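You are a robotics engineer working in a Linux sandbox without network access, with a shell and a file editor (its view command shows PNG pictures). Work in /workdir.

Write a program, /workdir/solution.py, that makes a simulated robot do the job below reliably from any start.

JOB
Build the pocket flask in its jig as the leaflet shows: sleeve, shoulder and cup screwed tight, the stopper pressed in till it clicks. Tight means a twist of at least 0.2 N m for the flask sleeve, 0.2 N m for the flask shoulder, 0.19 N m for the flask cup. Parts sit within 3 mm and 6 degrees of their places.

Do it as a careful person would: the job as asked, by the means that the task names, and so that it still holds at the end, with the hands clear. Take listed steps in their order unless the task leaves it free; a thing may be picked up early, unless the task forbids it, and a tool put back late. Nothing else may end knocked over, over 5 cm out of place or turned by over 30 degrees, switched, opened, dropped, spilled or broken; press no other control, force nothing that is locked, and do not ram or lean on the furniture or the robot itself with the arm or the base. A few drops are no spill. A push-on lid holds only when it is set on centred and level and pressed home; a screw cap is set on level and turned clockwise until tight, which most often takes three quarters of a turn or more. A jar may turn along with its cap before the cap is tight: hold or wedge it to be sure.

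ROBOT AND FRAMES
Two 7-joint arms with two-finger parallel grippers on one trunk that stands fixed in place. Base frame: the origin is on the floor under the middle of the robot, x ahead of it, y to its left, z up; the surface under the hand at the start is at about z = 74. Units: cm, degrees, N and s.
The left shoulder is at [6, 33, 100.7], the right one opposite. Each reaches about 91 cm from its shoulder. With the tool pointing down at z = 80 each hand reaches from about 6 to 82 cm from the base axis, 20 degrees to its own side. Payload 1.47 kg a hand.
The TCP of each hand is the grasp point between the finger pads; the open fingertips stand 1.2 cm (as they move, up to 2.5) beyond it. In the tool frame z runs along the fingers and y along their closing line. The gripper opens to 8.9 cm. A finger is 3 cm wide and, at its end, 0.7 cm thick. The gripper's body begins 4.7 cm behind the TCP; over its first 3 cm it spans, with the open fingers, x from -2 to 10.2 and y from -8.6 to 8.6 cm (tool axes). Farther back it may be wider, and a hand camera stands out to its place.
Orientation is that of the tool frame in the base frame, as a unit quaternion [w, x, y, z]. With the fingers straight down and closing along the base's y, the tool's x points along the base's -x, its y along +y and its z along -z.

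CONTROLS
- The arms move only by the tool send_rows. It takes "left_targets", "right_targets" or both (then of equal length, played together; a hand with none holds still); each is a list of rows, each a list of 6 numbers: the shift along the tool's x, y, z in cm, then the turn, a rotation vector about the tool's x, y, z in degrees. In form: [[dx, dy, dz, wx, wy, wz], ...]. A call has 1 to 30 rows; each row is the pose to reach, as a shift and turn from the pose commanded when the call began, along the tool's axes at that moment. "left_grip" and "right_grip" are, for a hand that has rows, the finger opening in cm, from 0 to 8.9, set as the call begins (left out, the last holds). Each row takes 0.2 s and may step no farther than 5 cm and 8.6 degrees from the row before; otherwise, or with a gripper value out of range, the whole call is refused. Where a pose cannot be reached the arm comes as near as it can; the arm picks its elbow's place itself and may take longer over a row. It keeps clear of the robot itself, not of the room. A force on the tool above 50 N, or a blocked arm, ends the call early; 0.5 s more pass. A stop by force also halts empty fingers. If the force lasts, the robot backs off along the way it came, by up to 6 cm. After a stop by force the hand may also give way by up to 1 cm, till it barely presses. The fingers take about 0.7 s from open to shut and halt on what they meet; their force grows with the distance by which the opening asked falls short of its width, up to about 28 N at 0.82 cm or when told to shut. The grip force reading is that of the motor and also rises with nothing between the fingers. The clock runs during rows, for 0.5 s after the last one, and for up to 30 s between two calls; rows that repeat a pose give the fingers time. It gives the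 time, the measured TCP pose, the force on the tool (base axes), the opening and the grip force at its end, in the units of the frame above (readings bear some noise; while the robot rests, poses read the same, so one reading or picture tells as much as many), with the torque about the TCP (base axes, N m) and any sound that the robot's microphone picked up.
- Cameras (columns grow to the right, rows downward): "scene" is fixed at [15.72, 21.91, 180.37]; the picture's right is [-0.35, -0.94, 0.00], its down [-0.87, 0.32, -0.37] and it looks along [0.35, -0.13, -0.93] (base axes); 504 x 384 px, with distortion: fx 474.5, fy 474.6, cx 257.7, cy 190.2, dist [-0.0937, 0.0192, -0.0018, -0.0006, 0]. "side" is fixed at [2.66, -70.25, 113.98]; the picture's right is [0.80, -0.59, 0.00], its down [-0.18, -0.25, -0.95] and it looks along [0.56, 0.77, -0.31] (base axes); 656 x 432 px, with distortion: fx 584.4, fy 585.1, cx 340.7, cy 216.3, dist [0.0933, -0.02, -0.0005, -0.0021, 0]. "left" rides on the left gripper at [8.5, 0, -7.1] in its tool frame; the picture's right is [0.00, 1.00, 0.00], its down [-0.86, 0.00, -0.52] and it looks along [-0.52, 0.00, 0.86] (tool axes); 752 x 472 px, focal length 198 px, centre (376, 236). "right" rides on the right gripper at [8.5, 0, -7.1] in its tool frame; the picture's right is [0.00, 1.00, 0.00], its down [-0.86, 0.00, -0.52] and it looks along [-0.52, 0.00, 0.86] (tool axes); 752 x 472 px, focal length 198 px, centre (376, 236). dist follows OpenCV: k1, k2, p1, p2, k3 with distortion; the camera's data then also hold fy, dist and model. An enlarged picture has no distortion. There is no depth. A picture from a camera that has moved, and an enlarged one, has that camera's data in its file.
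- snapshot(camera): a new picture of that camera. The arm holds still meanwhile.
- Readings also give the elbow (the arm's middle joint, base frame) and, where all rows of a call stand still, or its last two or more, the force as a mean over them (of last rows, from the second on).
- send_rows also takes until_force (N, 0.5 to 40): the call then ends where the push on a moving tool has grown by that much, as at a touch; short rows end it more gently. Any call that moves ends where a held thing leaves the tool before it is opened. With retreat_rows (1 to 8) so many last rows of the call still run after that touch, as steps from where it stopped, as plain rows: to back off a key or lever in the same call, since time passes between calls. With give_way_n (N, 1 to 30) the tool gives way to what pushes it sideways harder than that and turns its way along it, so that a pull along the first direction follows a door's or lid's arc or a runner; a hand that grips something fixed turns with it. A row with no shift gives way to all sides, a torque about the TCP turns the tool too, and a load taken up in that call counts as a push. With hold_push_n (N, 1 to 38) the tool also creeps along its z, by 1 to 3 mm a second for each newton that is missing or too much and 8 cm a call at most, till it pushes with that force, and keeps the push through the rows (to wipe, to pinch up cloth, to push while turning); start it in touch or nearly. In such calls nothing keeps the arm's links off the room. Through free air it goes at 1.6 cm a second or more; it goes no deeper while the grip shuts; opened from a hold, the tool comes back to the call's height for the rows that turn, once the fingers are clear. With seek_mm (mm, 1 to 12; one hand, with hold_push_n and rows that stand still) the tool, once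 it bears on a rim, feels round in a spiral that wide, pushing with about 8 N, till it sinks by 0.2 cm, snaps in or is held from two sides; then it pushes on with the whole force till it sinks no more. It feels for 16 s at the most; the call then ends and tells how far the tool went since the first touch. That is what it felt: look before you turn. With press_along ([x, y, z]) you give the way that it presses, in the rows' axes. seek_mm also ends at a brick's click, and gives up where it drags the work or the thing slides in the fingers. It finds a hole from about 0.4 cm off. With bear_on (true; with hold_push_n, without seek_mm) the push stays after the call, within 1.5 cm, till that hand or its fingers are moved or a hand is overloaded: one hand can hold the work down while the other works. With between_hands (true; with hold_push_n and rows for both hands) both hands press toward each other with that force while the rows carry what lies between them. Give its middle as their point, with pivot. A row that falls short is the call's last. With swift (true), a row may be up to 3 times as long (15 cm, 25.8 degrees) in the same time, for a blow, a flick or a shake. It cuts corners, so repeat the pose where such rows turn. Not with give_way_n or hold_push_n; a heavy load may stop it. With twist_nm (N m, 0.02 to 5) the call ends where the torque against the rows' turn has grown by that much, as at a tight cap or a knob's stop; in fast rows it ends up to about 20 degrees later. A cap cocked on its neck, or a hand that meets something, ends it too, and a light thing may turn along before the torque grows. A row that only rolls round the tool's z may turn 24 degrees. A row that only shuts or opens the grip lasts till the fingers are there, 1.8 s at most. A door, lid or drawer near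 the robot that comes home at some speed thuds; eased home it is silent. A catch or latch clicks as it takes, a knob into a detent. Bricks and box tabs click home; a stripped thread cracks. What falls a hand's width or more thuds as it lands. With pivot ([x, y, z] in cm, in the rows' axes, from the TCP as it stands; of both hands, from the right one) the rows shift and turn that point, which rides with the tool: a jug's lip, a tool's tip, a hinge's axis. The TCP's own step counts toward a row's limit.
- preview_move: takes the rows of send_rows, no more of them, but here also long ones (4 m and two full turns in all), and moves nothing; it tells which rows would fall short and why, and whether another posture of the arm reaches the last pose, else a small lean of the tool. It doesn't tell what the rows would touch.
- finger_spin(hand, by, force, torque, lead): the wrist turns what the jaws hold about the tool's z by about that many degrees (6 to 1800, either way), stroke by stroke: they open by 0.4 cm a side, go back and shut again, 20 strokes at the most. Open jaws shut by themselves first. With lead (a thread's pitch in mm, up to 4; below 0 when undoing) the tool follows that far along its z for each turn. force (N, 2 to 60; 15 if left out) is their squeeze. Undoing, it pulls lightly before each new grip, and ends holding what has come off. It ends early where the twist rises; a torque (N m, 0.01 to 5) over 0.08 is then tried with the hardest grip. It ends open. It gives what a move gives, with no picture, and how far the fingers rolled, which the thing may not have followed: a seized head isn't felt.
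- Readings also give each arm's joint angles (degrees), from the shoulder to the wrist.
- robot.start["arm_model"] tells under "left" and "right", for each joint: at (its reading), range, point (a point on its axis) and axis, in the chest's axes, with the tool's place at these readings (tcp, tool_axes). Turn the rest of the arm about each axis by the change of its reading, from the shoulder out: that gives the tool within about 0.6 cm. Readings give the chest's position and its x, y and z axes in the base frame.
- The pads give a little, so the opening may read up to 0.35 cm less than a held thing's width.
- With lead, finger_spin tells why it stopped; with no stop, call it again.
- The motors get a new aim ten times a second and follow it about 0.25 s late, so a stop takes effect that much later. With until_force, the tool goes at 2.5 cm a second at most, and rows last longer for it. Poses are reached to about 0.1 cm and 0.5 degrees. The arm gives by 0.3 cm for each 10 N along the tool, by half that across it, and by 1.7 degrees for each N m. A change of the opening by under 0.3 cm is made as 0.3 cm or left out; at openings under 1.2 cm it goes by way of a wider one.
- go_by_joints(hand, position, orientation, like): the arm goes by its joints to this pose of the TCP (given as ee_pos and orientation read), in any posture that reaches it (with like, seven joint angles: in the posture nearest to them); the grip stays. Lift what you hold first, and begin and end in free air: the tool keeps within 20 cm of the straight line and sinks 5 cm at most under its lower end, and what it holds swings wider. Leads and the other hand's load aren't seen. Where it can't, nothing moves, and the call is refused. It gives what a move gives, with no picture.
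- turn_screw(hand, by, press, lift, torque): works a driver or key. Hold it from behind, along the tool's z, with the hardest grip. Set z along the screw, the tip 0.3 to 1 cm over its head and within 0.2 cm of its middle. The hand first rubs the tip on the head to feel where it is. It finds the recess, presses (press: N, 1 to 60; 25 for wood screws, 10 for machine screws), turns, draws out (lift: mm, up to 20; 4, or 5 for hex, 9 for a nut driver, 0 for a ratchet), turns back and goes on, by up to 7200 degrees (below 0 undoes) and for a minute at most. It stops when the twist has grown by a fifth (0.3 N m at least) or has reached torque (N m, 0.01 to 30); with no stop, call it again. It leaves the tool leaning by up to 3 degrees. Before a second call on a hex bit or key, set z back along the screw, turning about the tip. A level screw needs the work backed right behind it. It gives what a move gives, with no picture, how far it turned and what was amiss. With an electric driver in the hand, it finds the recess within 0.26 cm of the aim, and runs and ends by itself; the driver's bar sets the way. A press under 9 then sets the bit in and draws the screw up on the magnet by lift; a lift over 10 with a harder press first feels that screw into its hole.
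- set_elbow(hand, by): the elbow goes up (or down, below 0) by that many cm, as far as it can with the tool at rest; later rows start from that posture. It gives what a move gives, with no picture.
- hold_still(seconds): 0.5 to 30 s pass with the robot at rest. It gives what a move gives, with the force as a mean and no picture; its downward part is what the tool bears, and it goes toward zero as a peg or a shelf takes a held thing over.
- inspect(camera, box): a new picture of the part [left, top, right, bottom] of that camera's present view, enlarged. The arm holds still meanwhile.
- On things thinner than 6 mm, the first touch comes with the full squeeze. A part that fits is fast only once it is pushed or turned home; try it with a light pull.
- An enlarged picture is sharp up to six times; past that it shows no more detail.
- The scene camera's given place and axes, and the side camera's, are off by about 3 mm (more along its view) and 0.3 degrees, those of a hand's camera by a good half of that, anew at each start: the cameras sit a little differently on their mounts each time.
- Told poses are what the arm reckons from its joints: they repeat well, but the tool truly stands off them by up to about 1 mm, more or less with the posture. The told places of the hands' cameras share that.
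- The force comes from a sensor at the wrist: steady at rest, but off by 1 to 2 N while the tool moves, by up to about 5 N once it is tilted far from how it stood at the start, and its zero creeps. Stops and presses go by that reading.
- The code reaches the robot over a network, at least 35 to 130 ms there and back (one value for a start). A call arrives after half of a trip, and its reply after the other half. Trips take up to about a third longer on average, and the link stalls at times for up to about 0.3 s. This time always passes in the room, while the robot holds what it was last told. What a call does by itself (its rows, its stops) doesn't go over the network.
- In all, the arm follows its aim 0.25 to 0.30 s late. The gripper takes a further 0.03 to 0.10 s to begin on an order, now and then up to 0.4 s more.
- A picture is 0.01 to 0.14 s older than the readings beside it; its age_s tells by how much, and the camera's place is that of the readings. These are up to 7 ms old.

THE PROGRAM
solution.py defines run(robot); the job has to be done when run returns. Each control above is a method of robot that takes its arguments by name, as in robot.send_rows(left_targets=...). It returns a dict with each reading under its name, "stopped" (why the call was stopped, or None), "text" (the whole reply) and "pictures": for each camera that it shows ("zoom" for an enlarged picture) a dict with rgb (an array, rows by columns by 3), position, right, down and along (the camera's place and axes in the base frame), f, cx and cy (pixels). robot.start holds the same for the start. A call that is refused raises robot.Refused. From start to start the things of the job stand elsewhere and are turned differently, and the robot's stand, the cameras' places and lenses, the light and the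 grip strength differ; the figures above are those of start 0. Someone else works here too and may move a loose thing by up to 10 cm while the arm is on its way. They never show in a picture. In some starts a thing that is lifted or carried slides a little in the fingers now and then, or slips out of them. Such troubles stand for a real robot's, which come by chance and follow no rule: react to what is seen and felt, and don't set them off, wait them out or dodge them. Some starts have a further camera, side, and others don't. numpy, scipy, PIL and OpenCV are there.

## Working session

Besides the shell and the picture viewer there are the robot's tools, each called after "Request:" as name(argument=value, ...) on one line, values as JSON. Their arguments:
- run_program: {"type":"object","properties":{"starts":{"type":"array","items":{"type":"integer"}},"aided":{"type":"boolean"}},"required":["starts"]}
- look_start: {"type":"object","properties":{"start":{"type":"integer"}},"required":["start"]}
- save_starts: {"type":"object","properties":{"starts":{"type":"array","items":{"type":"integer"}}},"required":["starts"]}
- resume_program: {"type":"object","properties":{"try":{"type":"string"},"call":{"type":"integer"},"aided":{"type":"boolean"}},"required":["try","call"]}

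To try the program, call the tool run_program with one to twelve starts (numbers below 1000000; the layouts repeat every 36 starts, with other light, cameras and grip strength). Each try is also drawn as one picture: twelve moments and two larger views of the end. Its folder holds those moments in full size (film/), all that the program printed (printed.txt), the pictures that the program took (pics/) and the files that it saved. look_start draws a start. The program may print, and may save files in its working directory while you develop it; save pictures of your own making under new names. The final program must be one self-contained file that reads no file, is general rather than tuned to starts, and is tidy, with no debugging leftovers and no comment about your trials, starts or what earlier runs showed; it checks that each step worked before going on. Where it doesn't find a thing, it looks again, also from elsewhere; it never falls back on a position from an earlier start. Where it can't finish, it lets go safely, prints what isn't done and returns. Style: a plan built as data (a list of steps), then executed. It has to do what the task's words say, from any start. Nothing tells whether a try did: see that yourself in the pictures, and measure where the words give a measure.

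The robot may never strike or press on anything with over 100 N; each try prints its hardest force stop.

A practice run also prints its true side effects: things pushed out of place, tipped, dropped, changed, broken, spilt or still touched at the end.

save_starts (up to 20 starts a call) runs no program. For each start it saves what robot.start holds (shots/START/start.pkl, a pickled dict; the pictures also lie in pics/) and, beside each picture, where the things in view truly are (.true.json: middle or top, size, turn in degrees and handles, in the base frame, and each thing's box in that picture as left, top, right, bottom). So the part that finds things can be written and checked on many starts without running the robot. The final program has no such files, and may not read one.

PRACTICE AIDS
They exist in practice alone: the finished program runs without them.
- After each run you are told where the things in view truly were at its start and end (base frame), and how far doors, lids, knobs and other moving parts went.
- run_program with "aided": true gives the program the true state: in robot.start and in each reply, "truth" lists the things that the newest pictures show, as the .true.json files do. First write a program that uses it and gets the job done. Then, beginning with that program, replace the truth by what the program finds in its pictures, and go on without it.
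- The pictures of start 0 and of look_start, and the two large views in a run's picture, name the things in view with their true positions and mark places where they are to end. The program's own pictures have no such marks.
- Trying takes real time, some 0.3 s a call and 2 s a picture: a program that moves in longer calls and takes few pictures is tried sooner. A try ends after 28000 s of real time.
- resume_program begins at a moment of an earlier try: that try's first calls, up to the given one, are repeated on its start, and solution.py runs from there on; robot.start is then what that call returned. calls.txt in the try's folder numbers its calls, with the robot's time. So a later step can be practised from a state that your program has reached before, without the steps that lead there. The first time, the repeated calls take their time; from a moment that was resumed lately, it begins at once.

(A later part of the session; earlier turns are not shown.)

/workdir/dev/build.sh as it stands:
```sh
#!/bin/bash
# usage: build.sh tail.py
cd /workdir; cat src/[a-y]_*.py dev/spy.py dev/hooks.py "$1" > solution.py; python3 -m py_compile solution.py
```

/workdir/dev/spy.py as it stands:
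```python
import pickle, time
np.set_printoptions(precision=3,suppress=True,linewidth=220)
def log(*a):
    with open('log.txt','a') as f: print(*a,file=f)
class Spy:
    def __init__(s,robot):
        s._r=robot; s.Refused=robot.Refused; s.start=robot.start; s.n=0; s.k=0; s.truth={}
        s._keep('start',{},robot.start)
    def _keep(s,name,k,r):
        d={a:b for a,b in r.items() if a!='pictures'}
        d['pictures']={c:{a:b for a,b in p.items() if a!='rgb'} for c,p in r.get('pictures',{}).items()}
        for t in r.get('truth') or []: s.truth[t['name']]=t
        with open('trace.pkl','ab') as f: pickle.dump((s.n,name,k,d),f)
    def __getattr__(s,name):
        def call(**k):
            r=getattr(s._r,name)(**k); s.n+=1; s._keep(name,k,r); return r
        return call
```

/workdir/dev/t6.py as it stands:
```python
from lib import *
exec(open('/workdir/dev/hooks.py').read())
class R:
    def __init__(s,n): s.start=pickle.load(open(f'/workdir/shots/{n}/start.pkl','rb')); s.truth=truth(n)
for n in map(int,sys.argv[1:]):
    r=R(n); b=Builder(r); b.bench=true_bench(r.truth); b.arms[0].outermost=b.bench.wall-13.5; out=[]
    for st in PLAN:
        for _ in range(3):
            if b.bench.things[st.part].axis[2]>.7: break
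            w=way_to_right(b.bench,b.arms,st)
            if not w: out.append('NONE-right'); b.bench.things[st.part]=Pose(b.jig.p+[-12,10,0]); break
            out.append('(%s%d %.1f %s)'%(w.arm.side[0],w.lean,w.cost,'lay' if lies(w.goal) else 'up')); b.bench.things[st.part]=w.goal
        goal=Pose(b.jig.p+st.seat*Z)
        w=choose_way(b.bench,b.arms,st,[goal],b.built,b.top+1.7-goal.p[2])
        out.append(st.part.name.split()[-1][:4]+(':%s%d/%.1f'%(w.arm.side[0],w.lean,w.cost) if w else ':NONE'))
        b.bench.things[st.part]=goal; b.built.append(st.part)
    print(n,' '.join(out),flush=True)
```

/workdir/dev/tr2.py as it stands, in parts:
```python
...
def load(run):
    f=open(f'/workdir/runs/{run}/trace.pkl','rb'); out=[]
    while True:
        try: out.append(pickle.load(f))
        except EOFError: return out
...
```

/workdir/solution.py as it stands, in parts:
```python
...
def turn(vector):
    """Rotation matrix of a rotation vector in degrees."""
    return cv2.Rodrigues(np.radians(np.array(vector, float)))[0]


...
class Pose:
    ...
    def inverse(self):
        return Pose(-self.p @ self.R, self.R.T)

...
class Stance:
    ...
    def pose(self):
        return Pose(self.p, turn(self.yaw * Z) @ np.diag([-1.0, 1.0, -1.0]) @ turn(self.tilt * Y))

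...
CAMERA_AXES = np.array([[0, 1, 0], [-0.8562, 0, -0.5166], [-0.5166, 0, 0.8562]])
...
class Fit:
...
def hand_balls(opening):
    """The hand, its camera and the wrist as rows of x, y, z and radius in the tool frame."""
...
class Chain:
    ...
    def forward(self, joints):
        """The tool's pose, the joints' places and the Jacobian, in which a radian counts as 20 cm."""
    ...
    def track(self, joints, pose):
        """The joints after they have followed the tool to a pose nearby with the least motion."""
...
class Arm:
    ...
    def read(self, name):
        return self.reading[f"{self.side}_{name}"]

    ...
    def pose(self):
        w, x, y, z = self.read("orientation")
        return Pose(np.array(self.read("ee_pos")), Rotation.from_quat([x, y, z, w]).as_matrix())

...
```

```bash
cd /workdir/dev; time python3 t6.py 4 23 29 | cut -c1-260; python3 -m pyflakes ../solution.py 2>/dev/null | head
```

```text
4 foot:r0/0.7 spri:r0/0.6 cush:l0/0.6 line:l0/0.5 ring:l0/0.6 (l85 2.7 up) slee:l0/0.6 seal:r-8/1.8 shou:l0/0.6 ring:r0/0.6 stop:r0/1.0 beak:l0/0.7 cup:r0/0.8
23 foot:l0/0.6 spri:r0/0.6 cush:l0/1.5 line:r8/2.0 ring:l8/1.9 (l85 2.7 up) slee:l15/3.0 seal:NONE shou:r8/2.0 ring:r8/2.0 stop:r8/2.0 beak:r8/2.0 cup:r30/7.0
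29 foot:r0/0.6 spri:r15/3.3 cush:l0/0.6 NONE-right line:l0/1.7 ring:l8/1.9 (l-95 1.0 lay) (l65 2.6 up) slee:l15/3.0 seal:l8/2.0 shou:r-8/2.1 ring:r8/2.0 stop:r8/1.9 beak:r8/3.1 cup:r8/2.3
real	0m17.391s
user	0m16.430s
sys	0m0.299s
```

Request:
run_program(starts=[4,7,10,16], aided=true)

```text
start 4: the program crashed; ended at 169 s after 62 calls; force stops 0; side effects: none; picture: runs/015_start4/film.png
truly, at the start (base frame, cm): flask foot middle [65.5, -5.7, 75.6], turned -163.0 degrees; foot spring middle [52.7, -36.4, 74.8], turned 87.0 degrees; liner cushion middle [49.6, 7.2, 75.1], turned 134.0 degrees; slim glass liner middle [44.0, 26.5, 80.2], turned 18.0 degrees; spacer ring middle [62.7, 37.9, 74.6], turned 41.0 degrees; neck seal middle [50.8, -16.2, 74.4], turned 69.0 degrees; carrying ring middle [57.5, -25.6, 76.3], turned -90.0 degrees; inner beaker middle [46.5, 17.0, 75.3], turned 136.0 degrees; flask sleeve middle [61.6, 22.7, 76.9], turned 128.0 degrees; flask shoulder middle [35.7, -6.3, 76.0], turned 149.0 degrees; flask stopper middle [43.1, -34.6, 75.3], turned -85.0 degrees; flask cup middle [47.4, -24.0, 76.0], turned 111.0 degrees; test flask middle [59.5, -55.0, 83.9], turned -90.0 degrees; temperature probe middle [48.7, -51.4, 74.7], turned 0.0 degrees; temperature probe middle [40.7, -51.4, 74.7], turned 0.0 degrees; temperature probe middle [44.7, -52.6, 74.7], turned 0.0 degrees
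truly, at the end (base frame, cm): flask foot middle [51.5, -1.0, 76.8], turned -151.0 degrees; foot spring middle [52.7, -36.4, 74.8], turned 87.0 degrees; liner cushion middle [49.6, 7.2, 75.1], turned 134.0 degrees; slim glass liner middle [44.0, 26.5, 80.2], turned 18.0 degrees; spacer ring middle [62.7, 37.9, 74.6], turned 41.0 degrees; neck seal middle [50.8, -16.2, 74.4], turned 69.0 degrees; carrying ring middle [57.5, -25.6, 76.3], turned -90.0 degrees; inner beaker middle [46.5, 17.0, 75.3], turned 136.0 degrees; flask sleeve middle [61.6, 22.7, 76.9], turned 128.0 degrees; flask shoulder middle [35.7, -6.3, 76.0], turned 149.0 degrees; flask stopper middle [43.1, -34.6, 75.3], turned -85.0 degrees; flask cup middle [47.4, -24.0, 76.0], turned 111.0 degrees; leaflet middle [81.8, 10.7, 87.3], turned -89.0 degrees
Traceback (most recent call last):
  File "solution.py", line 1292, in run
    log('LEFT',[s.part.name for s in b.build(PLAN)])
                                     ~~~~~~~^^^^^^
  File "solution.py", line 1166, in build
    self.fit(step)
    ~~~~~~~~^^^^^^
  File "solution.py", line 1144, in fit
    self.check(step, arm)
    ~~~~~~~~~~^^^^^^^^^^^
  File "solution.py", line 1117, in check
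    self.peek(step, "after")
    ~~~~~~~~~^^^^^^^^^^^^^^^
  File "solution.py", line 1224, in _peek
    S=step.part; c=s.bench.things[S]([0,0,S.height/2]); rad=max(4,S.height/2+2)
                   ~~~~~~~~~~~~~~^^^
KeyError: Shape(name='flask foot', section=[(0, 0), (2.48, 0), (2.48, 0.9), (2.88, 0.9), (2.88, 2.2), (2.62, 2.2), (2.62, 3.1), (2.55, 3.2), (2.41, 3.2), (2.32, 2.95), (2.32, 1.63), (0.76, 1.63), (0.76, 2.4), (0.55, 2.7), (0, 2.7)], rims=[(2.88, 2.2), (2.55, 3.2), (2.41, 3.2), (2.32, 1.63), (0.55, 2.7)], walls=(), lines=())

start 7: the program crashed; ended at 128 s after 59 calls; force stops 0; side effects: none; picture: runs/015_start7/film.png
truly, at the start (base frame, cm): flask foot middle [68.0, 24.0, 75.6], turned -84.0 degrees; foot spring middle [42.2, -6.8, 74.8], turned -61.0 degrees; liner cushion middle [45.5, 20.4, 75.1], turned 13.0 degrees; slim glass liner middle [53.0, -5.0, 80.2], turned 84.0 degrees; spacer ring middle [42.3, 35.1, 74.6], turned 137.0 degrees; neck seal middle [51.9, -15.5, 74.4], turned -79.0 degrees; carrying ring middle [62.5, -10.6, 76.3], turned -90.0 degrees; inner beaker middle [39.2, -15.7, 75.3], turned 127.0 degrees; flask sleeve middle [59.9, 45.9, 76.9], turned 95.0 degrees; flask shoulder middle [66.7, 14.5, 76.0], turned 78.0 degrees; flask stopper middle [75.0, -11.2, 75.3], turned -92.0 degrees; flask cup middle [50.2, -24.6, 76.0], turned 169.0 degrees; temperature probe middle [45.7, -36.4, 74.7], turned 0.0 degrees; temperature probe middle [37.7, -36.4, 74.7], turned 0.0 degrees; temperature probe middle [41.7, -37.6, 74.7], turned 0.0 degrees; test flask middle [64.5, -40.0, 83.9], turned -90.0 degrees
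truly, at the end (base frame, cm): flask foot middle [56.5, 14.0, 76.8], turned -90.0 degrees; foot spring middle [42.2, -6.8, 74.8], turned -61.0 degrees; liner cushion middle [45.5, 20.4, 75.1], turned 13.0 degrees; slim glass liner middle [53.0, -5.0, 80.2], turned 84.0 degrees; spacer ring middle [42.3, 35.1, 74.6], turned 137.0 degrees; neck seal middle [51.9, -15.5, 74.4], turned -79.0 degrees; carrying ring middle [62.5, -10.6, 76.3], turned -90.0 degrees; inner beaker middle [39.2, -15.7, 75.3], turned 127.0 degrees; flask sleeve middle [59.9, 45.9, 76.9], turned 95.0 degrees; flask shoulder middle [66.7, 14.5, 76.0], turned 78.0 degrees; flask stopper middle [75.0, -11.2, 75.3], turned -92.0 degrees; flask cup middle [50.2, -24.6, 76.0], turned 169.0 degrees; test flask middle [64.5, -40.0, 83.9], turned -90.0 degrees; leaflet middle [86.0, 24.4, 87.3], turned -88.0 degrees; temperature probe middle [45.7, -36.4, 74.7], turned 0.0 degrees; temperature probe middle [49.7, -37.6, 74.7], turned 0.0 degrees
Traceback (most recent call last):
  File "solution.py", line 1292, in run
    log('LEFT',[s.part.name for s in b.build(PLAN)])
                                     ~~~~~~~^^^^^^
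  File "solution.py", line 1166, in build
    self.fit(step)
    ~~~~~~~~^^^^^^
  File "solution.py", line 1144, in fit
    self.check(step, arm)
    ~~~~~~~~~~^^^^^^^^^^^
  File "solution.py", line 1117, in check
    self.peek(step, "after")
    ~~~~~~~~~^^^^^^^^^^^^^^^
  File "solution.py", line 1224, in _peek
    S=step.part; c=s.bench.things[S]([0,0,S.height/2]); rad=max(4,S.height/2+2)
                   ~~~~~~~~~~~~~~^^^
KeyError: Shape(name='flask foot', section=[(0, 0), (2.48, 0), (2.48, 0.9), (2.88, 0.9), (2.88, 2.2), (2.62, 2.2), (2.62, 3.1), (2.55, 3.2), (2.41, 3.2), (2.32, 2.95), (2.32, 1.63), (0.76, 1.63), (0.76, 2.4), (0.55, 2.7), (0, 2.7)], rims=[(2.88, 2.2), (2.55, 3.2), (2.41, 3.2), (2.32, 1.63), (0.55, 2.7)], walls=(), lines=())

start 10: the program crashed; ended at 174 s after 65 calls; force stops 0; side effects: none; picture: runs/015_start10/film.png
truly, at the start (base frame, cm): flask foot middle [46.4, 20.8, 75.6], turned -144.0 degrees; foot spring middle [37.2, 7.6, 74.8], turned 115.0 degrees; liner cushion middle [56.7, 23.6, 75.1], turned -125.0 degrees; slim glass liner middle [68.0, 17.3, 80.2], turned 24.0 degrees; spacer ring middle [58.3, 45.2, 74.6], turned 146.0 degrees; neck seal middle [66.2, 4.0, 74.4], turned 159.0 degrees; carrying ring middle [62.5, -10.6, 76.3], turned -90.0 degrees; inner beaker middle [51.6, -16.7, 75.3], turned -135.0 degrees; flask sleeve middle [43.3, 48.0, 76.9], turned -58.0 degrees; flask shoulder middle [53.9, 2.2, 76.0], turned -166.0 degrees; flask stopper middle [43.6, 4.3, 75.3], turned -83.0 degrees; flask cup middle [46.0, 11.1, 76.0], turned -176.0 degrees; temperature probe middle [45.7, -36.4, 74.7], turned 0.0 degrees; temperature probe middle [37.7, -36.4, 74.7], turned 0.0 degrees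; temperature probe middle [41.7, -37.6, 74.7], turned 0.0 degrees; temperature probe middle [53.7, -36.4, 74.7], turned 0.0 degrees
truly, at the end (base frame, cm): flask foot middle [56.5, 14.0, 76.8], turned -150.0 degrees; foot spring middle [37.2, 7.6, 74.8], turned 115.0 degrees; liner cushion middle [56.7, 23.6, 75.1], turned -125.0 degrees; slim glass liner middle [68.0, 17.3, 80.2], turned 24.0 degrees; spacer ring middle [58.3, 45.2, 74.6], turned 146.0 degrees; neck seal middle [66.2, 4.0, 74.4], turned 159.0 degrees; carrying ring middle [62.5, -10.6, 76.3], turned -90.0 degrees; inner beaker middle [51.6, -16.7, 75.3], turned -135.0 degrees; flask sleeve middle [43.3, 48.0, 76.9], turned -58.0 degrees; flask shoulder middle [53.9, 2.2, 76.0], turned -166.0 degrees; flask stopper middle [43.6, 4.3, 75.3], turned -83.0 degrees; flask cup middle [46.0, 11.1, 76.0], turned -176.0 degrees; leaflet middle [86.6, 12.1, 87.3], turned -95.0 degrees
Traceback (most recent call last):
  File "solution.py", line 1292, in run
    log('LEFT',[s.part.name for s in b.build(PLAN)])
                                     ~~~~~~~^^^^^^
  File "solution.py", line 1166, in build
    self.fit(step)
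    ~~~~~~~~^^^^^^
  File "solution.py", line 1144, in fit
    self.check(step, arm)
    ~~~~~~~~~~^^^^^^^^^^^
  File "solution.py", line 1117, in check
    self.peek(step, "after")
    ~~~~~~~~~^^^^^^^^^^^^^^^
  File "solution.py", line 1224, in _peek
    S=step.part; c=s.bench.things[S]([0,0,S.height/2]); rad=max(4,S.height/2+2)
                   ~~~~~~~~~~~~~~^^^
KeyError: Shape(name='flask foot', section=[(0, 0), (2.48, 0), (2.48, 0.9), (2.88, 0.9), (2.88, 2.2), (2.62, 2.2), (2.62, 3.1), (2.55, 3.2), (2.41, 3.2), (2.32, 2.95), (2.32, 1.63), (0.76, 1.63), (0.76, 2.4), (0.55, 2.7), (0, 2.7)], rims=[(2.88, 2.2), (2.55, 3.2), (2.41, 3.2), (2.32, 1.63), (0.55, 2.7)], walls=(), lines=())

start 16: the program crashed; ended at 156 s after 62 calls; force stops 0; side effects: none; picture: runs/015_start16/film.png
truly, at the start (base frame, cm): flask foot middle [82.9, 34.7, 75.6], turned 72.0 degrees; foot spring middle [51.3, -23.1, 74.8], turned -100.0 degrees; liner cushion middle [59.7, -2.7, 75.1], turned 49.0 degrees; slim glass liner middle [52.7, 7.7, 80.2], turned 101.0 degrees; spacer ring middle [66.6, 17.5, 74.6], turned -168.0 degrees; neck seal middle [53.6, 38.2, 74.4], turned -114.0 degrees; carrying ring middle [72.5, -15.6, 76.3], turned -90.0 degrees; inner beaker middle [79.6, 9.1, 75.3], turned -157.0 degrees; flask sleeve middle [67.8, 35.7, 76.9], turned -46.0 degrees; flask shoulder middle [62.9, -16.7, 76.0], turned -129.0 degrees; flask stopper middle [55.0, -29.5, 75.3], turned 155.0 degrees; flask cup middle [73.8, -26.0, 76.0], turned -158.0 degrees; temperature probe middle [47.7, -41.4, 74.7], turned 0.0 degrees; temperature probe middle [51.7, -42.6, 74.7], turned 0.0 degrees; temperature probe middle [55.7, -41.4, 74.7], turned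 0.0 degrees; temperature probe middle [59.7, -42.6, 74.7], turned 0.0 degrees
truly, at the end (base frame, cm): flask foot middle [66.5, 9.0, 76.8], turned 90.0 degrees; foot spring middle [51.3, -23.1, 74.8], turned -100.0 degrees; liner cushion middle [59.7, -2.7, 75.1], turned 49.0 degrees; slim glass liner middle [52.7, 7.7, 80.2], turned 101.0 degrees; spacer ring middle [66.6, 17.5, 74.6], turned -168.0 degrees; neck seal middle [53.6, 38.2, 74.4], turned -114.0 degrees; carrying ring middle [72.5, -15.6, 76.3], turned -90.0 degrees; inner beaker middle [79.6, 9.1, 75.3], turned -157.0 degrees; flask sleeve middle [67.8, 35.7, 76.9], turned -46.0 degrees; flask shoulder middle [62.9, -16.7, 76.0], turned -129.0 degrees; flask stopper middle [55.0, -29.5, 75.3], turned 155.0 degrees; flask cup middle [73.8, -26.0, 76.0], turned -158.0 degrees; leaflet middle [98.9, 7.7, 87.3], turned -87.0 degrees; temperature probe middle [47.7, -41.4, 74.7], turned 0.0 degrees; temperature probe middle [51.7, -42.6, 74.7], turned 0.0 degrees; temperature probe middle [55.7, -41.4, 74.7], turned 0.0 degrees
Traceback (most recent call last):
  File "solution.py", line 1292, in run
    log('LEFT',[s.part.name for s in b.build(PLAN)])
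                                     ~~~~~~~^^^^^^
  File "solution.py", line 1166, in build
    self.fit(step)
    ~~~~~~~~^^^^^^
  File "solution.py", line 1144, in fit
    self.check(step, arm)
    ~~~~~~~~~~^^^^^^^^^^^
  File "solution.py", line 1117, in check
    self.peek(step, "after")
    ~~~~~~~~~^^^^^^^^^^^^^^^
  File "solution.py", line 1224, in _peek
    S=step.part; c=s.bench.things[S]([0,0,S.height/2]); rad=max(4,S.height/2+2)
                   ~~~~~~~~~~~~~~^^^
KeyError: Shape(name='flask foot', section=[(0, 0), (2.48, 0), (2.48, 0.9), (2.88, 0.9), (2.88, 2.2), (2.62, 2.2), (2.62, 3.1), (2.55, 3.2), (2.41, 3.2), (2.32, 2.95), (2.32, 1.63), (0.76, 1.63), (0.76, 2.4), (0.55, 2.7), (0, 2.7)], rims=[(2.88, 2.2), (2.55, 3.2), (2.41, 3.2), (2.32, 1.63), (0.55, 2.7)], walls=(), lines=())
```

```bash
cd /workdir/dev; sed -i "s/S=step.part; c=s.bench.things\[S\](\[0,0,S.height\/2\])/S=step.part; c=s.jig([0,0,step.seat+S.height\/2])/" hooks.py
cat > mock.py <<'EOF'
# ideal robot with stubbed sight: exercises the logic and watches elbows, wrists and clearances
import sys,os,pickle,json,glob,time,numpy as np
os.makedirs('/tmp/mock',exist_ok=True); os.chdir('/tmp/mock')
G={}; exec(compile(open('/workdir/solution.py').read(),'solution.py','exec'),G); globals().update({k:v for k,v in G.items() if k[0]!='_'})
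def truth(s):
    T={}
    for f in sorted(glob.glob(f'/workdir/shots/{s}/pics/*.true.json')):
        for t in json.load(open(f))['things']: T[t['name']]=t
    return T
class Mock:
    class Refused(Exception): pass
    def __init__(s,n):
        s.start=pickle.load(open(f'/workdir/shots/{n}/start.pkl','rb')); s.T=truth(n); s.start['truth']=list(s.T.values()); s.r={k:v for k,v in s.start.items() if k!='pictures'}
        s.arm={h:Arm(s,h) for h in('left','right')}; s.pose={h:a.pose for h,a in s.arm.items()}; s.j={h:np.array(s.start[h+'_joint angles']) for h in s.arm}
        s.rows=0; s.swings=0; s.worst=dict(elbow=-99,q6=99,margin=99,miss=0,gap=99); s.where={}; s.n=0
        s.wall=s.T['carrying ring']['centre'][1]+24.6+54
    def out(s,**k):
        s.n+=1
        for h,p in s.pose.items():
            x,y,z,w=Rotation.from_matrix(p.R).as_quat(); s.r[h+'_ee_pos']=p.p.tolist(); s.r[h+'_orientation']=[w,x,y,z]; s.r[h+'_joint angles']=s.j[h].tolist()
        return {**s.r,'stopped':None,**k}
    def bad(s,key,v,sign):
        if sign*v>sign*s.worst[key]:
            s.worst[key]=round(float(v),1); f=sys._getframe(2); names=[]
            while f:
                if f.f_code.co_filename=='solution.py' and f.f_code.co_name not in('call','send','follow','move','run','build','fit'): names.append(f.f_code.co_name)
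                if 'step' in f.f_locals and hasattr(f.f_locals['step'],'part'): part=f.f_locals['step'].part.name.split()[-1]; names.append('') if 0 else None; s.part=part
                f=f.f_back
            s.where[key]=getattr(s,'part','')+':'+'/'.join(names[:2])
    def send_rows(s,**k):
        h='left' if 'left_targets' in k else 'right'; p0=s.pose[h]; rows=k[h+'_targets']; assert 1<=len(rows)<=30; last=p0; c=s.arm[h].chain
        o='right' if h=='left' else 'left'
        for r in rows:
            p=p0@Pose(np.array(r[:3]),turn(r[3:])); d=last.inverse@p
            assert np.linalg.norm(d.p)<=5 and np.linalg.norm(Rotation.from_matrix(d.R).as_rotvec(degrees=True))<=8.6,('row too long',d.p)
            last=p; j=s.j[h]=c.track(s.j[h],p); t,pts,_=c.forward(j); s.rows+=1
            if h=='left': s.bad('elbow',pts[3][1]-s.wall,1)
            s.bad('q6',abs(j[5]),-1); s.bad('margin',np.minimum(j-c.range[:,0],c.range[:,1]-j).min(),-1); s.bad('miss',np.linalg.norm(t.p-p.p),1)
            A=p(HB[:,:3]); B=s.pose[o](HB[:,:3]); s.bad('gap',(np.linalg.norm(A[:,None]-B,axis=-1)-HB[:,3]-HB[:,3:]).min(),-1)
        s.pose[h]=last
        if h+'_grip' in k:
            g=k[h+'_grip']; s.r[h+'_gripper_width']=g+.9 if all(np.allclose(r,0,atol=1e-6) for r in rows) and g<s.r[h+'_gripper_width']-2 else g
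        return s.out(**({'heard':'snap'} if k.get('hold_push_n',0)>20 else {}))
    def go_by_joints(s,hand,position,orientation,like=None): s.j[hand]=np.array(like); s.swings+=1; return s.out()
    def finger_spin(s,hand,**k): return s.out(**{'stopped':'the twist at the wrist rose','fingers rolled':530})
    def shot(s,h):
        if h not in s.pose: return dict(rgb=np.zeros((8,8,3),np.uint8))
        A=CAMERA_AXES@s.pose[h].R.T; return dict(rgb=np.zeros((472,752,3),np.uint8),right=A[0],down=A[1],along=A[2],f=198,cx=376,cy=236)
    def snapshot(s,camera): return {'pictures':{camera:s.shot(camera)}}
    def inspect(s,camera,box): assert 0<=box[0]<box[2]<=752 and 0<=box[1]<box[3]<=472,box; return {'pictures':{'zoom':s.shot(camera)}}
HB=hand_balls(6)[::12]; HB=np.r_[HB,hand_balls(6)[-5:]]
G['search']=lambda picture,shape,pose,*a,**k:(pose,1.); G['refine']=lambda pictures,shape,pose,*a,**k:Fit(pose,1.); G['keep']=lambda *a:None
if os.path.exists('/workdir/dev/mock_extra.py'): exec(open('/workdir/dev/mock_extra.py').read())
for n in map(int,sys.argv[1:]):
    open('log.txt','w'); m=Mock(n); t=time.time(); G['run'](m)
    print(n,'calls',m.n,'rows',m.rows,'swings',m.swings,'%.0fs'%(time.time()-t),' '.join(f'{k} {v}({m.where[k]})' if {'elbow':v>-13,'q6':v<12,'margin':v<5,'miss':v>.3,'gap':v<4}[k] else '' for k,v in m.worst.items()),open('log.txt').read().split('\n')[-2][:80],flush=True)
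EOF
./build.sh dev/e5.py; python3 mock.py 4 7 10 16 2>&1 | tail -20
```

```text
4 calls 191 rows 1739 swings 3 10s      LEFT []
7 calls 198 rows 1689 swings 2 10s      LEFT []
10 calls 204 rows 1749 swings 5 12s   margin 2.4(:travel/look_round)   LEFT []
16 calls 216 rows 1906 swings 3 11s      LEFT []
```

Request:
run_program(starts=[4,7,10,16], aided=true)

```text
start 4: the program ran to its end; ended at 715 s after 268 calls; force stops 0; side effects: none; picture: runs/016_start4/film.png
truly, at the start (base frame, cm): flask foot middle [65.5, -5.7, 75.6], turned -163.0 degrees; foot spring middle [52.7, -36.4, 74.8], turned 87.0 degrees; liner cushion middle [49.6, 7.2, 75.1], turned 134.0 degrees; slim glass liner middle [44.0, 26.5, 80.2], turned 18.0 degrees; spacer ring middle [62.7, 37.9, 74.6], turned 41.0 degrees; neck seal middle [50.8, -16.2, 74.4], turned 69.0 degrees; carrying ring middle [57.5, -25.6, 76.3], turned -90.0 degrees; inner beaker middle [46.5, 17.0, 75.3], turned 136.0 degrees; flask sleeve middle [61.6, 22.7, 76.9], turned 128.0 degrees; flask shoulder middle [35.7, -6.3, 76.0], turned 149.0 degrees; flask stopper middle [43.1, -34.6, 75.3], turned -85.0 degrees; flask cup middle [47.4, -24.0, 76.0], turned 111.0 degrees; test flask middle [59.5, -55.0, 83.9], turned -90.0 degrees; temperature probe middle [48.7, -51.4, 74.7], turned 0.0 degrees; temperature probe middle [40.7, -51.4, 74.7], turned 0.0 degrees; temperature probe middle [44.7, -52.6, 74.7], turned 0.0 degrees
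truly, at the end (base frame, cm): flask foot middle [51.5, -1.0, 76.8], turned -149.0 degrees; foot spring middle [51.5, -1.0, 77.6], turned 85.0 degrees; liner cushion middle [51.5, -1.0, 79.1], turned 136.0 degrees; slim glass liner middle [51.5, -1.0, 85.1], turned 20.0 degrees; spacer ring middle [51.5, -1.0, 89.3], turned 42.0 degrees; neck seal middle [51.5, -1.0, 91.2], turned 77.0 degrees; carrying ring middle [51.6, -2.1, 92.1], turned -88.0 degrees; inner beaker middle [51.4, -1.0, 94.7], turned 137.0 degrees; flask sleeve middle [51.5, -1.0, 84.1], turned 104.0 degrees; flask shoulder middle [51.5, -1.0, 92.0], turned -30.0 degrees; flask stopper middle [51.5, -1.0, 94.1], turned -83.0 degrees; flask cup middle [51.5, -1.0, 94.5], turned -68.0 degrees; leaflet middle [81.8, 10.7, 87.3], turned -89.0 degrees

start 7: the program ran to its end; ended at 372 s after 200 calls; force stops 0; side effects: none; picture: runs/016_start7/film.png
truly, at the start (base frame, cm): flask foot middle [68.0, 24.0, 75.6], turned -84.0 degrees; foot spring middle [42.2, -6.8, 74.8], turned -61.0 degrees; liner cushion middle [45.5, 20.4, 75.1], turned 13.0 degrees; slim glass liner middle [53.0, -5.0, 80.2], turned 84.0 degrees; spacer ring middle [42.3, 35.1, 74.6], turned 137.0 degrees; neck seal middle [51.9, -15.5, 74.4], turned -79.0 degrees; carrying ring middle [62.5, -10.6, 76.3], turned -90.0 degrees; inner beaker middle [39.2, -15.7, 75.3], turned 127.0 degrees; flask sleeve middle [59.9, 45.9, 76.9], turned 95.0 degrees; flask shoulder middle [66.7, 14.5, 76.0], turned 78.0 degrees; flask stopper middle [75.0, -11.2, 75.3], turned -92.0 degrees; flask cup middle [50.2, -24.6, 76.0], turned 169.0 degrees; temperature probe middle [45.7, -36.4, 74.7], turned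 0.0 degrees; temperature probe middle [37.7, -36.4, 74.7], turned 0.0 degrees; temperature probe middle [41.7, -37.6, 74.7], turned 0.0 degrees; test flask middle [64.5, -40.0, 83.9], turned -90.0 degrees
truly, at the end (base frame, cm): flask foot middle [56.5, 14.0, 76.8], turned -90.0 degrees; foot spring middle [56.5, 14.0, 77.6], turned -71.0 degrees; liner cushion middle [50.3, 38.3, 75.1], turned -57.0 degrees; slim glass liner middle [53.0, -5.0, 80.2], turned 84.0 degrees; spacer ring middle [42.3, 35.1, 74.6], turned 137.0 degrees; neck seal middle [51.9, -15.5, 74.4], turned -79.0 degrees; carrying ring middle [62.5, -10.6, 76.3], turned -90.0 degrees; inner beaker middle [39.2, -15.7, 75.3], turned 127.0 degrees; flask sleeve middle [59.9, 45.9, 76.9], turned 95.0 degrees; flask shoulder middle [66.7, 14.5, 76.0], turned 78.0 degrees; flask stopper middle [75.0, -11.2, 75.3], turned -92.0 degrees; flask cup middle [50.2, -24.6, 76.0], turned 169.0 degrees; temperature probe middle [45.7, -36.4, 74.7], turned 0.0 degrees; temperature probe middle [37.7, -36.4, 74.7], turned 0.0 degrees; temperature probe middle [41.7, -37.6, 74.7], turned 0.0 degrees; temperature probe middle [53.7, -36.4, 74.7], turned 0.0 degrees
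liner cushion: it sits askew
liner cushion: it sits askew
liner cushion: it sits askew
liner cushion: it sits askew
liner cushion: it sits askew
liner cushion: it does not show between the fingers

start 10: the program ran to its end; ended at 1051 s after 403 calls; force stops 0; side effects: none; picture: runs/016_start10/film.png
truly, at the start (base frame, cm): flask foot middle [46.4, 20.8, 75.6], turned -144.0 degrees; foot spring middle [37.2, 7.6, 74.8], turned 115.0 degrees; liner cushion middle [56.7, 23.6, 75.1], turned -125.0 degrees; slim glass liner middle [68.0, 17.3, 80.2], turned 24.0 degrees; spacer ring middle [58.3, 45.2, 74.6], turned 146.0 degrees; neck seal middle [66.2, 4.0, 74.4], turned 159.0 degrees; carrying ring middle [62.5, -10.6, 76.3], turned -90.0 degrees; inner beaker middle [51.6, -16.7, 75.3], turned -135.0 degrees; flask sleeve middle [43.3, 48.0, 76.9], turned -58.0 degrees; flask shoulder middle [53.9, 2.2, 76.0], turned -166.0 degrees; flask stopper middle [43.6, 4.3, 75.3], turned -83.0 degrees; flask cup middle [46.0, 11.1, 76.0], turned -176.0 degrees; temperature probe middle [45.7, -36.4, 74.7], turned 0.0 degrees; temperature probe middle [37.7, -36.4, 74.7], turned 0.0 degrees; temperature probe middle [41.7, -37.6, 74.7], turned 0.0 degrees; temperature probe middle [53.7, -36.4, 74.7], turned 0.0 degrees
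truly, at the end (base frame, cm): flask foot middle [56.5, 14.0, 76.8], turned -152.0 degrees; foot spring middle [56.5, 14.0, 77.6], turned 115.0 degrees; liner cushion middle [56.5, 14.1, 79.1], turned -127.0 degrees; slim glass liner middle [56.6, 14.1, 85.1], turned 26.0 degrees; spacer ring middle [56.6, 14.0, 89.3], turned 139.0 degrees; neck seal middle [56.6, 14.1, 91.2], turned 165.0 degrees; carrying ring middle [56.5, 13.0, 92.1], turned -88.0 degrees; inner beaker middle [56.5, 14.1, 94.7], turned 169.0 degrees; flask sleeve middle [56.5, 14.0, 84.1], turned -131.0 degrees; flask shoulder middle [56.5, 14.0, 92.0], turned 12.0 degrees; flask stopper middle [56.5, 14.0, 94.1], turned -133.0 degrees; flask cup middle [56.5, 14.0, 94.5], turned 4.0 degrees; test flask middle [64.5, -40.0, 83.9], turned -90.0 degrees; temperature probe middle [45.7, -36.4, 74.7], turned 0.0 degrees; temperature probe middle [49.7, -37.6, 74.7], turned 0.0 degrees; temperature probe middle [41.7, -37.6, 74.7], turned 0.0 degrees
liner cushion: it sits askew
liner cushion: it sits askew
liner cushion: it sits askew
glass liner: stopped in row 5 (left hand): the held thing left the tool; the commanded pose is now the measured one
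neck seal: it does not show between the fingers

start 16: the program ran to its end; ended at 840 s after 297 calls; force stops 0; side effects: none; picture: runs/016_start16/film.png
truly, at the start (base frame, cm): flask foot middle [82.9, 34.7, 75.6], turned 72.0 degrees; foot spring middle [51.3, -23.1, 74.8], turned -100.0 degrees; liner cushion middle [59.7, -2.7, 75.1], turned 49.0 degrees; slim glass liner middle [52.7, 7.7, 80.2], turned 101.0 degrees; spacer ring middle [66.6, 17.5, 74.6], turned -168.0 degrees; neck seal middle [53.6, 38.2, 74.4], turned -114.0 degrees; carrying ring middle [72.5, -15.6, 76.3], turned -90.0 degrees; inner beaker middle [79.6, 9.1, 75.3], turned -157.0 degrees; flask sleeve middle [67.8, 35.7, 76.9], turned -46.0 degrees; flask shoulder middle [62.9, -16.7, 76.0], turned -129.0 degrees; flask stopper middle [55.0, -29.5, 75.3], turned 155.0 degrees; flask cup middle [73.8, -26.0, 76.0], turned -158.0 degrees; temperature probe middle [47.7, -41.4, 74.7], turned 0.0 degrees; temperature probe middle [51.7, -42.6, 74.7], turned 0.0 degrees; temperature probe middle [55.7, -41.4, 74.7], turned 0.0 degrees; temperature probe middle [59.7, -42.6, 74.7], turned 0.0 degrees
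truly, at the end (base frame, cm): flask foot middle [66.5, 9.0, 76.8], turned 89.0 degrees; foot spring middle [66.5, 9.0, 77.6], turned -161.0 degrees; liner cushion middle [66.4, 9.0, 79.1], turned 49.0 degrees; slim glass liner middle [66.4, 9.0, 85.1], turned 100.0 degrees; spacer ring middle [66.5, 9.0, 89.3], turned -170.0 degrees; neck seal middle [66.4, 9.1, 91.2], turned -113.0 degrees; carrying ring middle [66.5, 7.9, 92.1], turned -93.0 degrees; inner beaker middle [66.4, 9.0, 94.7], turned -159.0 degrees; flask sleeve middle [66.5, 9.0, 84.1], turned 128.0 degrees; flask shoulder middle [66.5, 9.0, 92.0], turned 10.0 degrees; flask stopper middle [66.5, 9.0, 94.1], turned -108.0 degrees; flask cup middle [66.5, 9.0, 94.5], turned 20.0 degrees; temperature probe middle [47.7, -41.4, 74.7], turned 0.0 degrees; temperature probe middle [51.7, -42.6, 74.7], turned 0.0 degrees; temperature probe middle [55.7, -41.4, 74.7], turned 0.0 degrees; temperature probe middle [59.7, -42.6, 74.7], turned 0.0 degrees
```

```bash
cd /workdir; ls; ls runs | tail -20; ls runs/016_start7; wc -l src/*.py dev/*.py
```

```text
__pycache__
dev
m.png
m2.png
pics
runs
shots
show_truth.py
solution.py
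src
start0
010_start2
011_start13
011_start3
012_start13
012_start3
013_start13
013_start23
013_start3
014_start10
014_start4
014_start7
014_start9
015_start10
015_start16
015_start4
015_start7
016_start10
016_start16
016_start4
016_start7
calls.txt
ends.pkl
film
film.png
k001_028_jig_calibrate.pkl
k002_031_jig_calibrate.pkl
k003_035_jig_calibrate.pkl
k004_038_jig_calibrate.pkl
k005_046_flask_foot_sight_loose.pkl
k006_053_flask_foot_sight_held.pkl
k007_053_foots_hexagon_sight_held.pkl
k008_054_jig_sight_mark.pkl
k009_059_flask_foot_check.pkl
k010_064_foot_spring_sight_loose.pkl
k011_071_foot_spring_sight_held.pkl
k012_072_flask_foot_sight_mark.pkl
k013_077_foot_spring_check.pkl
k014_081_liner_cushion_sight_loose.pkl
k015_087_liner_cushion_sight_held.pkl
k016_087_liner_cushion_sight_held.pkl
k017_088_flask_foot_sight_mark.pkl
k018_093_liner_cushion_check.pkl
k019_093_liner_cushion_check.pkl
k020_104_liner_cushion_sight_held.pkl
k021_104_liner_cushion_sight_held.pkl
k022_105_flask_foot_sight_mark.pkl
k023_110_liner_cushion_check.pkl
k024_119_liner_cushion_sight_held.pkl
k025_120_flask_foot_sight_mark.pkl
k026_125_liner_cushion_check.pkl
k027_125_liner_cushion_check.pkl
k028_135_liner_cushion_sight_held.pkl
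k029_135_liner_cushion_sight_held.pkl
k030_136_flask_foot_sight_mark.pkl
k031_141_liner_cushion_check.pkl
k032_141_liner_cushion_check.pkl
k033_151_liner_cushion_sight_held.pkl
k034_151_liner_cushion_sight_held.pkl
k035_152_flask_foot_sight_mark.pkl
k036_157_liner_cushion_check.pkl
k037_157_liner_cushion_check.pkl
k038_167_liner_cushion_sight_held.pkl
k039_167_liner_cushion_sight_held.pkl
k040_168_liner_cushion_sight_held.pkl
k041_168_liner_cushion_sight_held.pkl
k042_172_liner_cushion_sight_held.pkl
k043_172_liner_cushion_sight_held.pkl
log.txt
pics
printed.txt
side_060_foot_after.png
side_078_spring_after.png
side_094_cushion_after.png
side_111_cushion_after.png
side_126_cushion_after.png
side_142_cushion_after.png
side_158_cushion_after.png
solution.py
survey024.pkl
survey200.pkl
trace.pkl
    88 src/a_geom.py
   140 src/b_shapes.py
   151 src/c_fit.py
    75 src/d_bench.py
   213 src/f_arm.py
   163 src/g_ways.py
   360 src/h_work.py
    53 dev/base0.py
    47 dev/cal.py
     8 dev/cal2.py
    43 dev/e1.py
    43 dev/e2.py
   224 dev/e3.py
     9 dev/e4.py
    40 dev/e5.py
    12 dev/ends.py
    20 dev/fit0.py
    57 dev/fit1.py
    45 dev/hooks.py
    43 dev/kin.py
    25 dev/lib.py
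    56 dev/mock.py
    13 dev/mont.py
     7 dev/notes.py
    16 dev/ov.py
    28 dev/prof.py
    29 dev/rz.py
    12 dev/sk.py
     6 dev/sk2.py
    17 dev/spy.py
    13 dev/t1.py
    26 dev/t2.py
    17 dev/t3.py
     7 dev/t4.py
    12 dev/t5.py
    17 dev/t6.py
    20 dev/t7.py
    21 dev/t8.py
    13 dev/t9.py
     7 dev/tr.py
    14 dev/tr2.py
  2210 total
```

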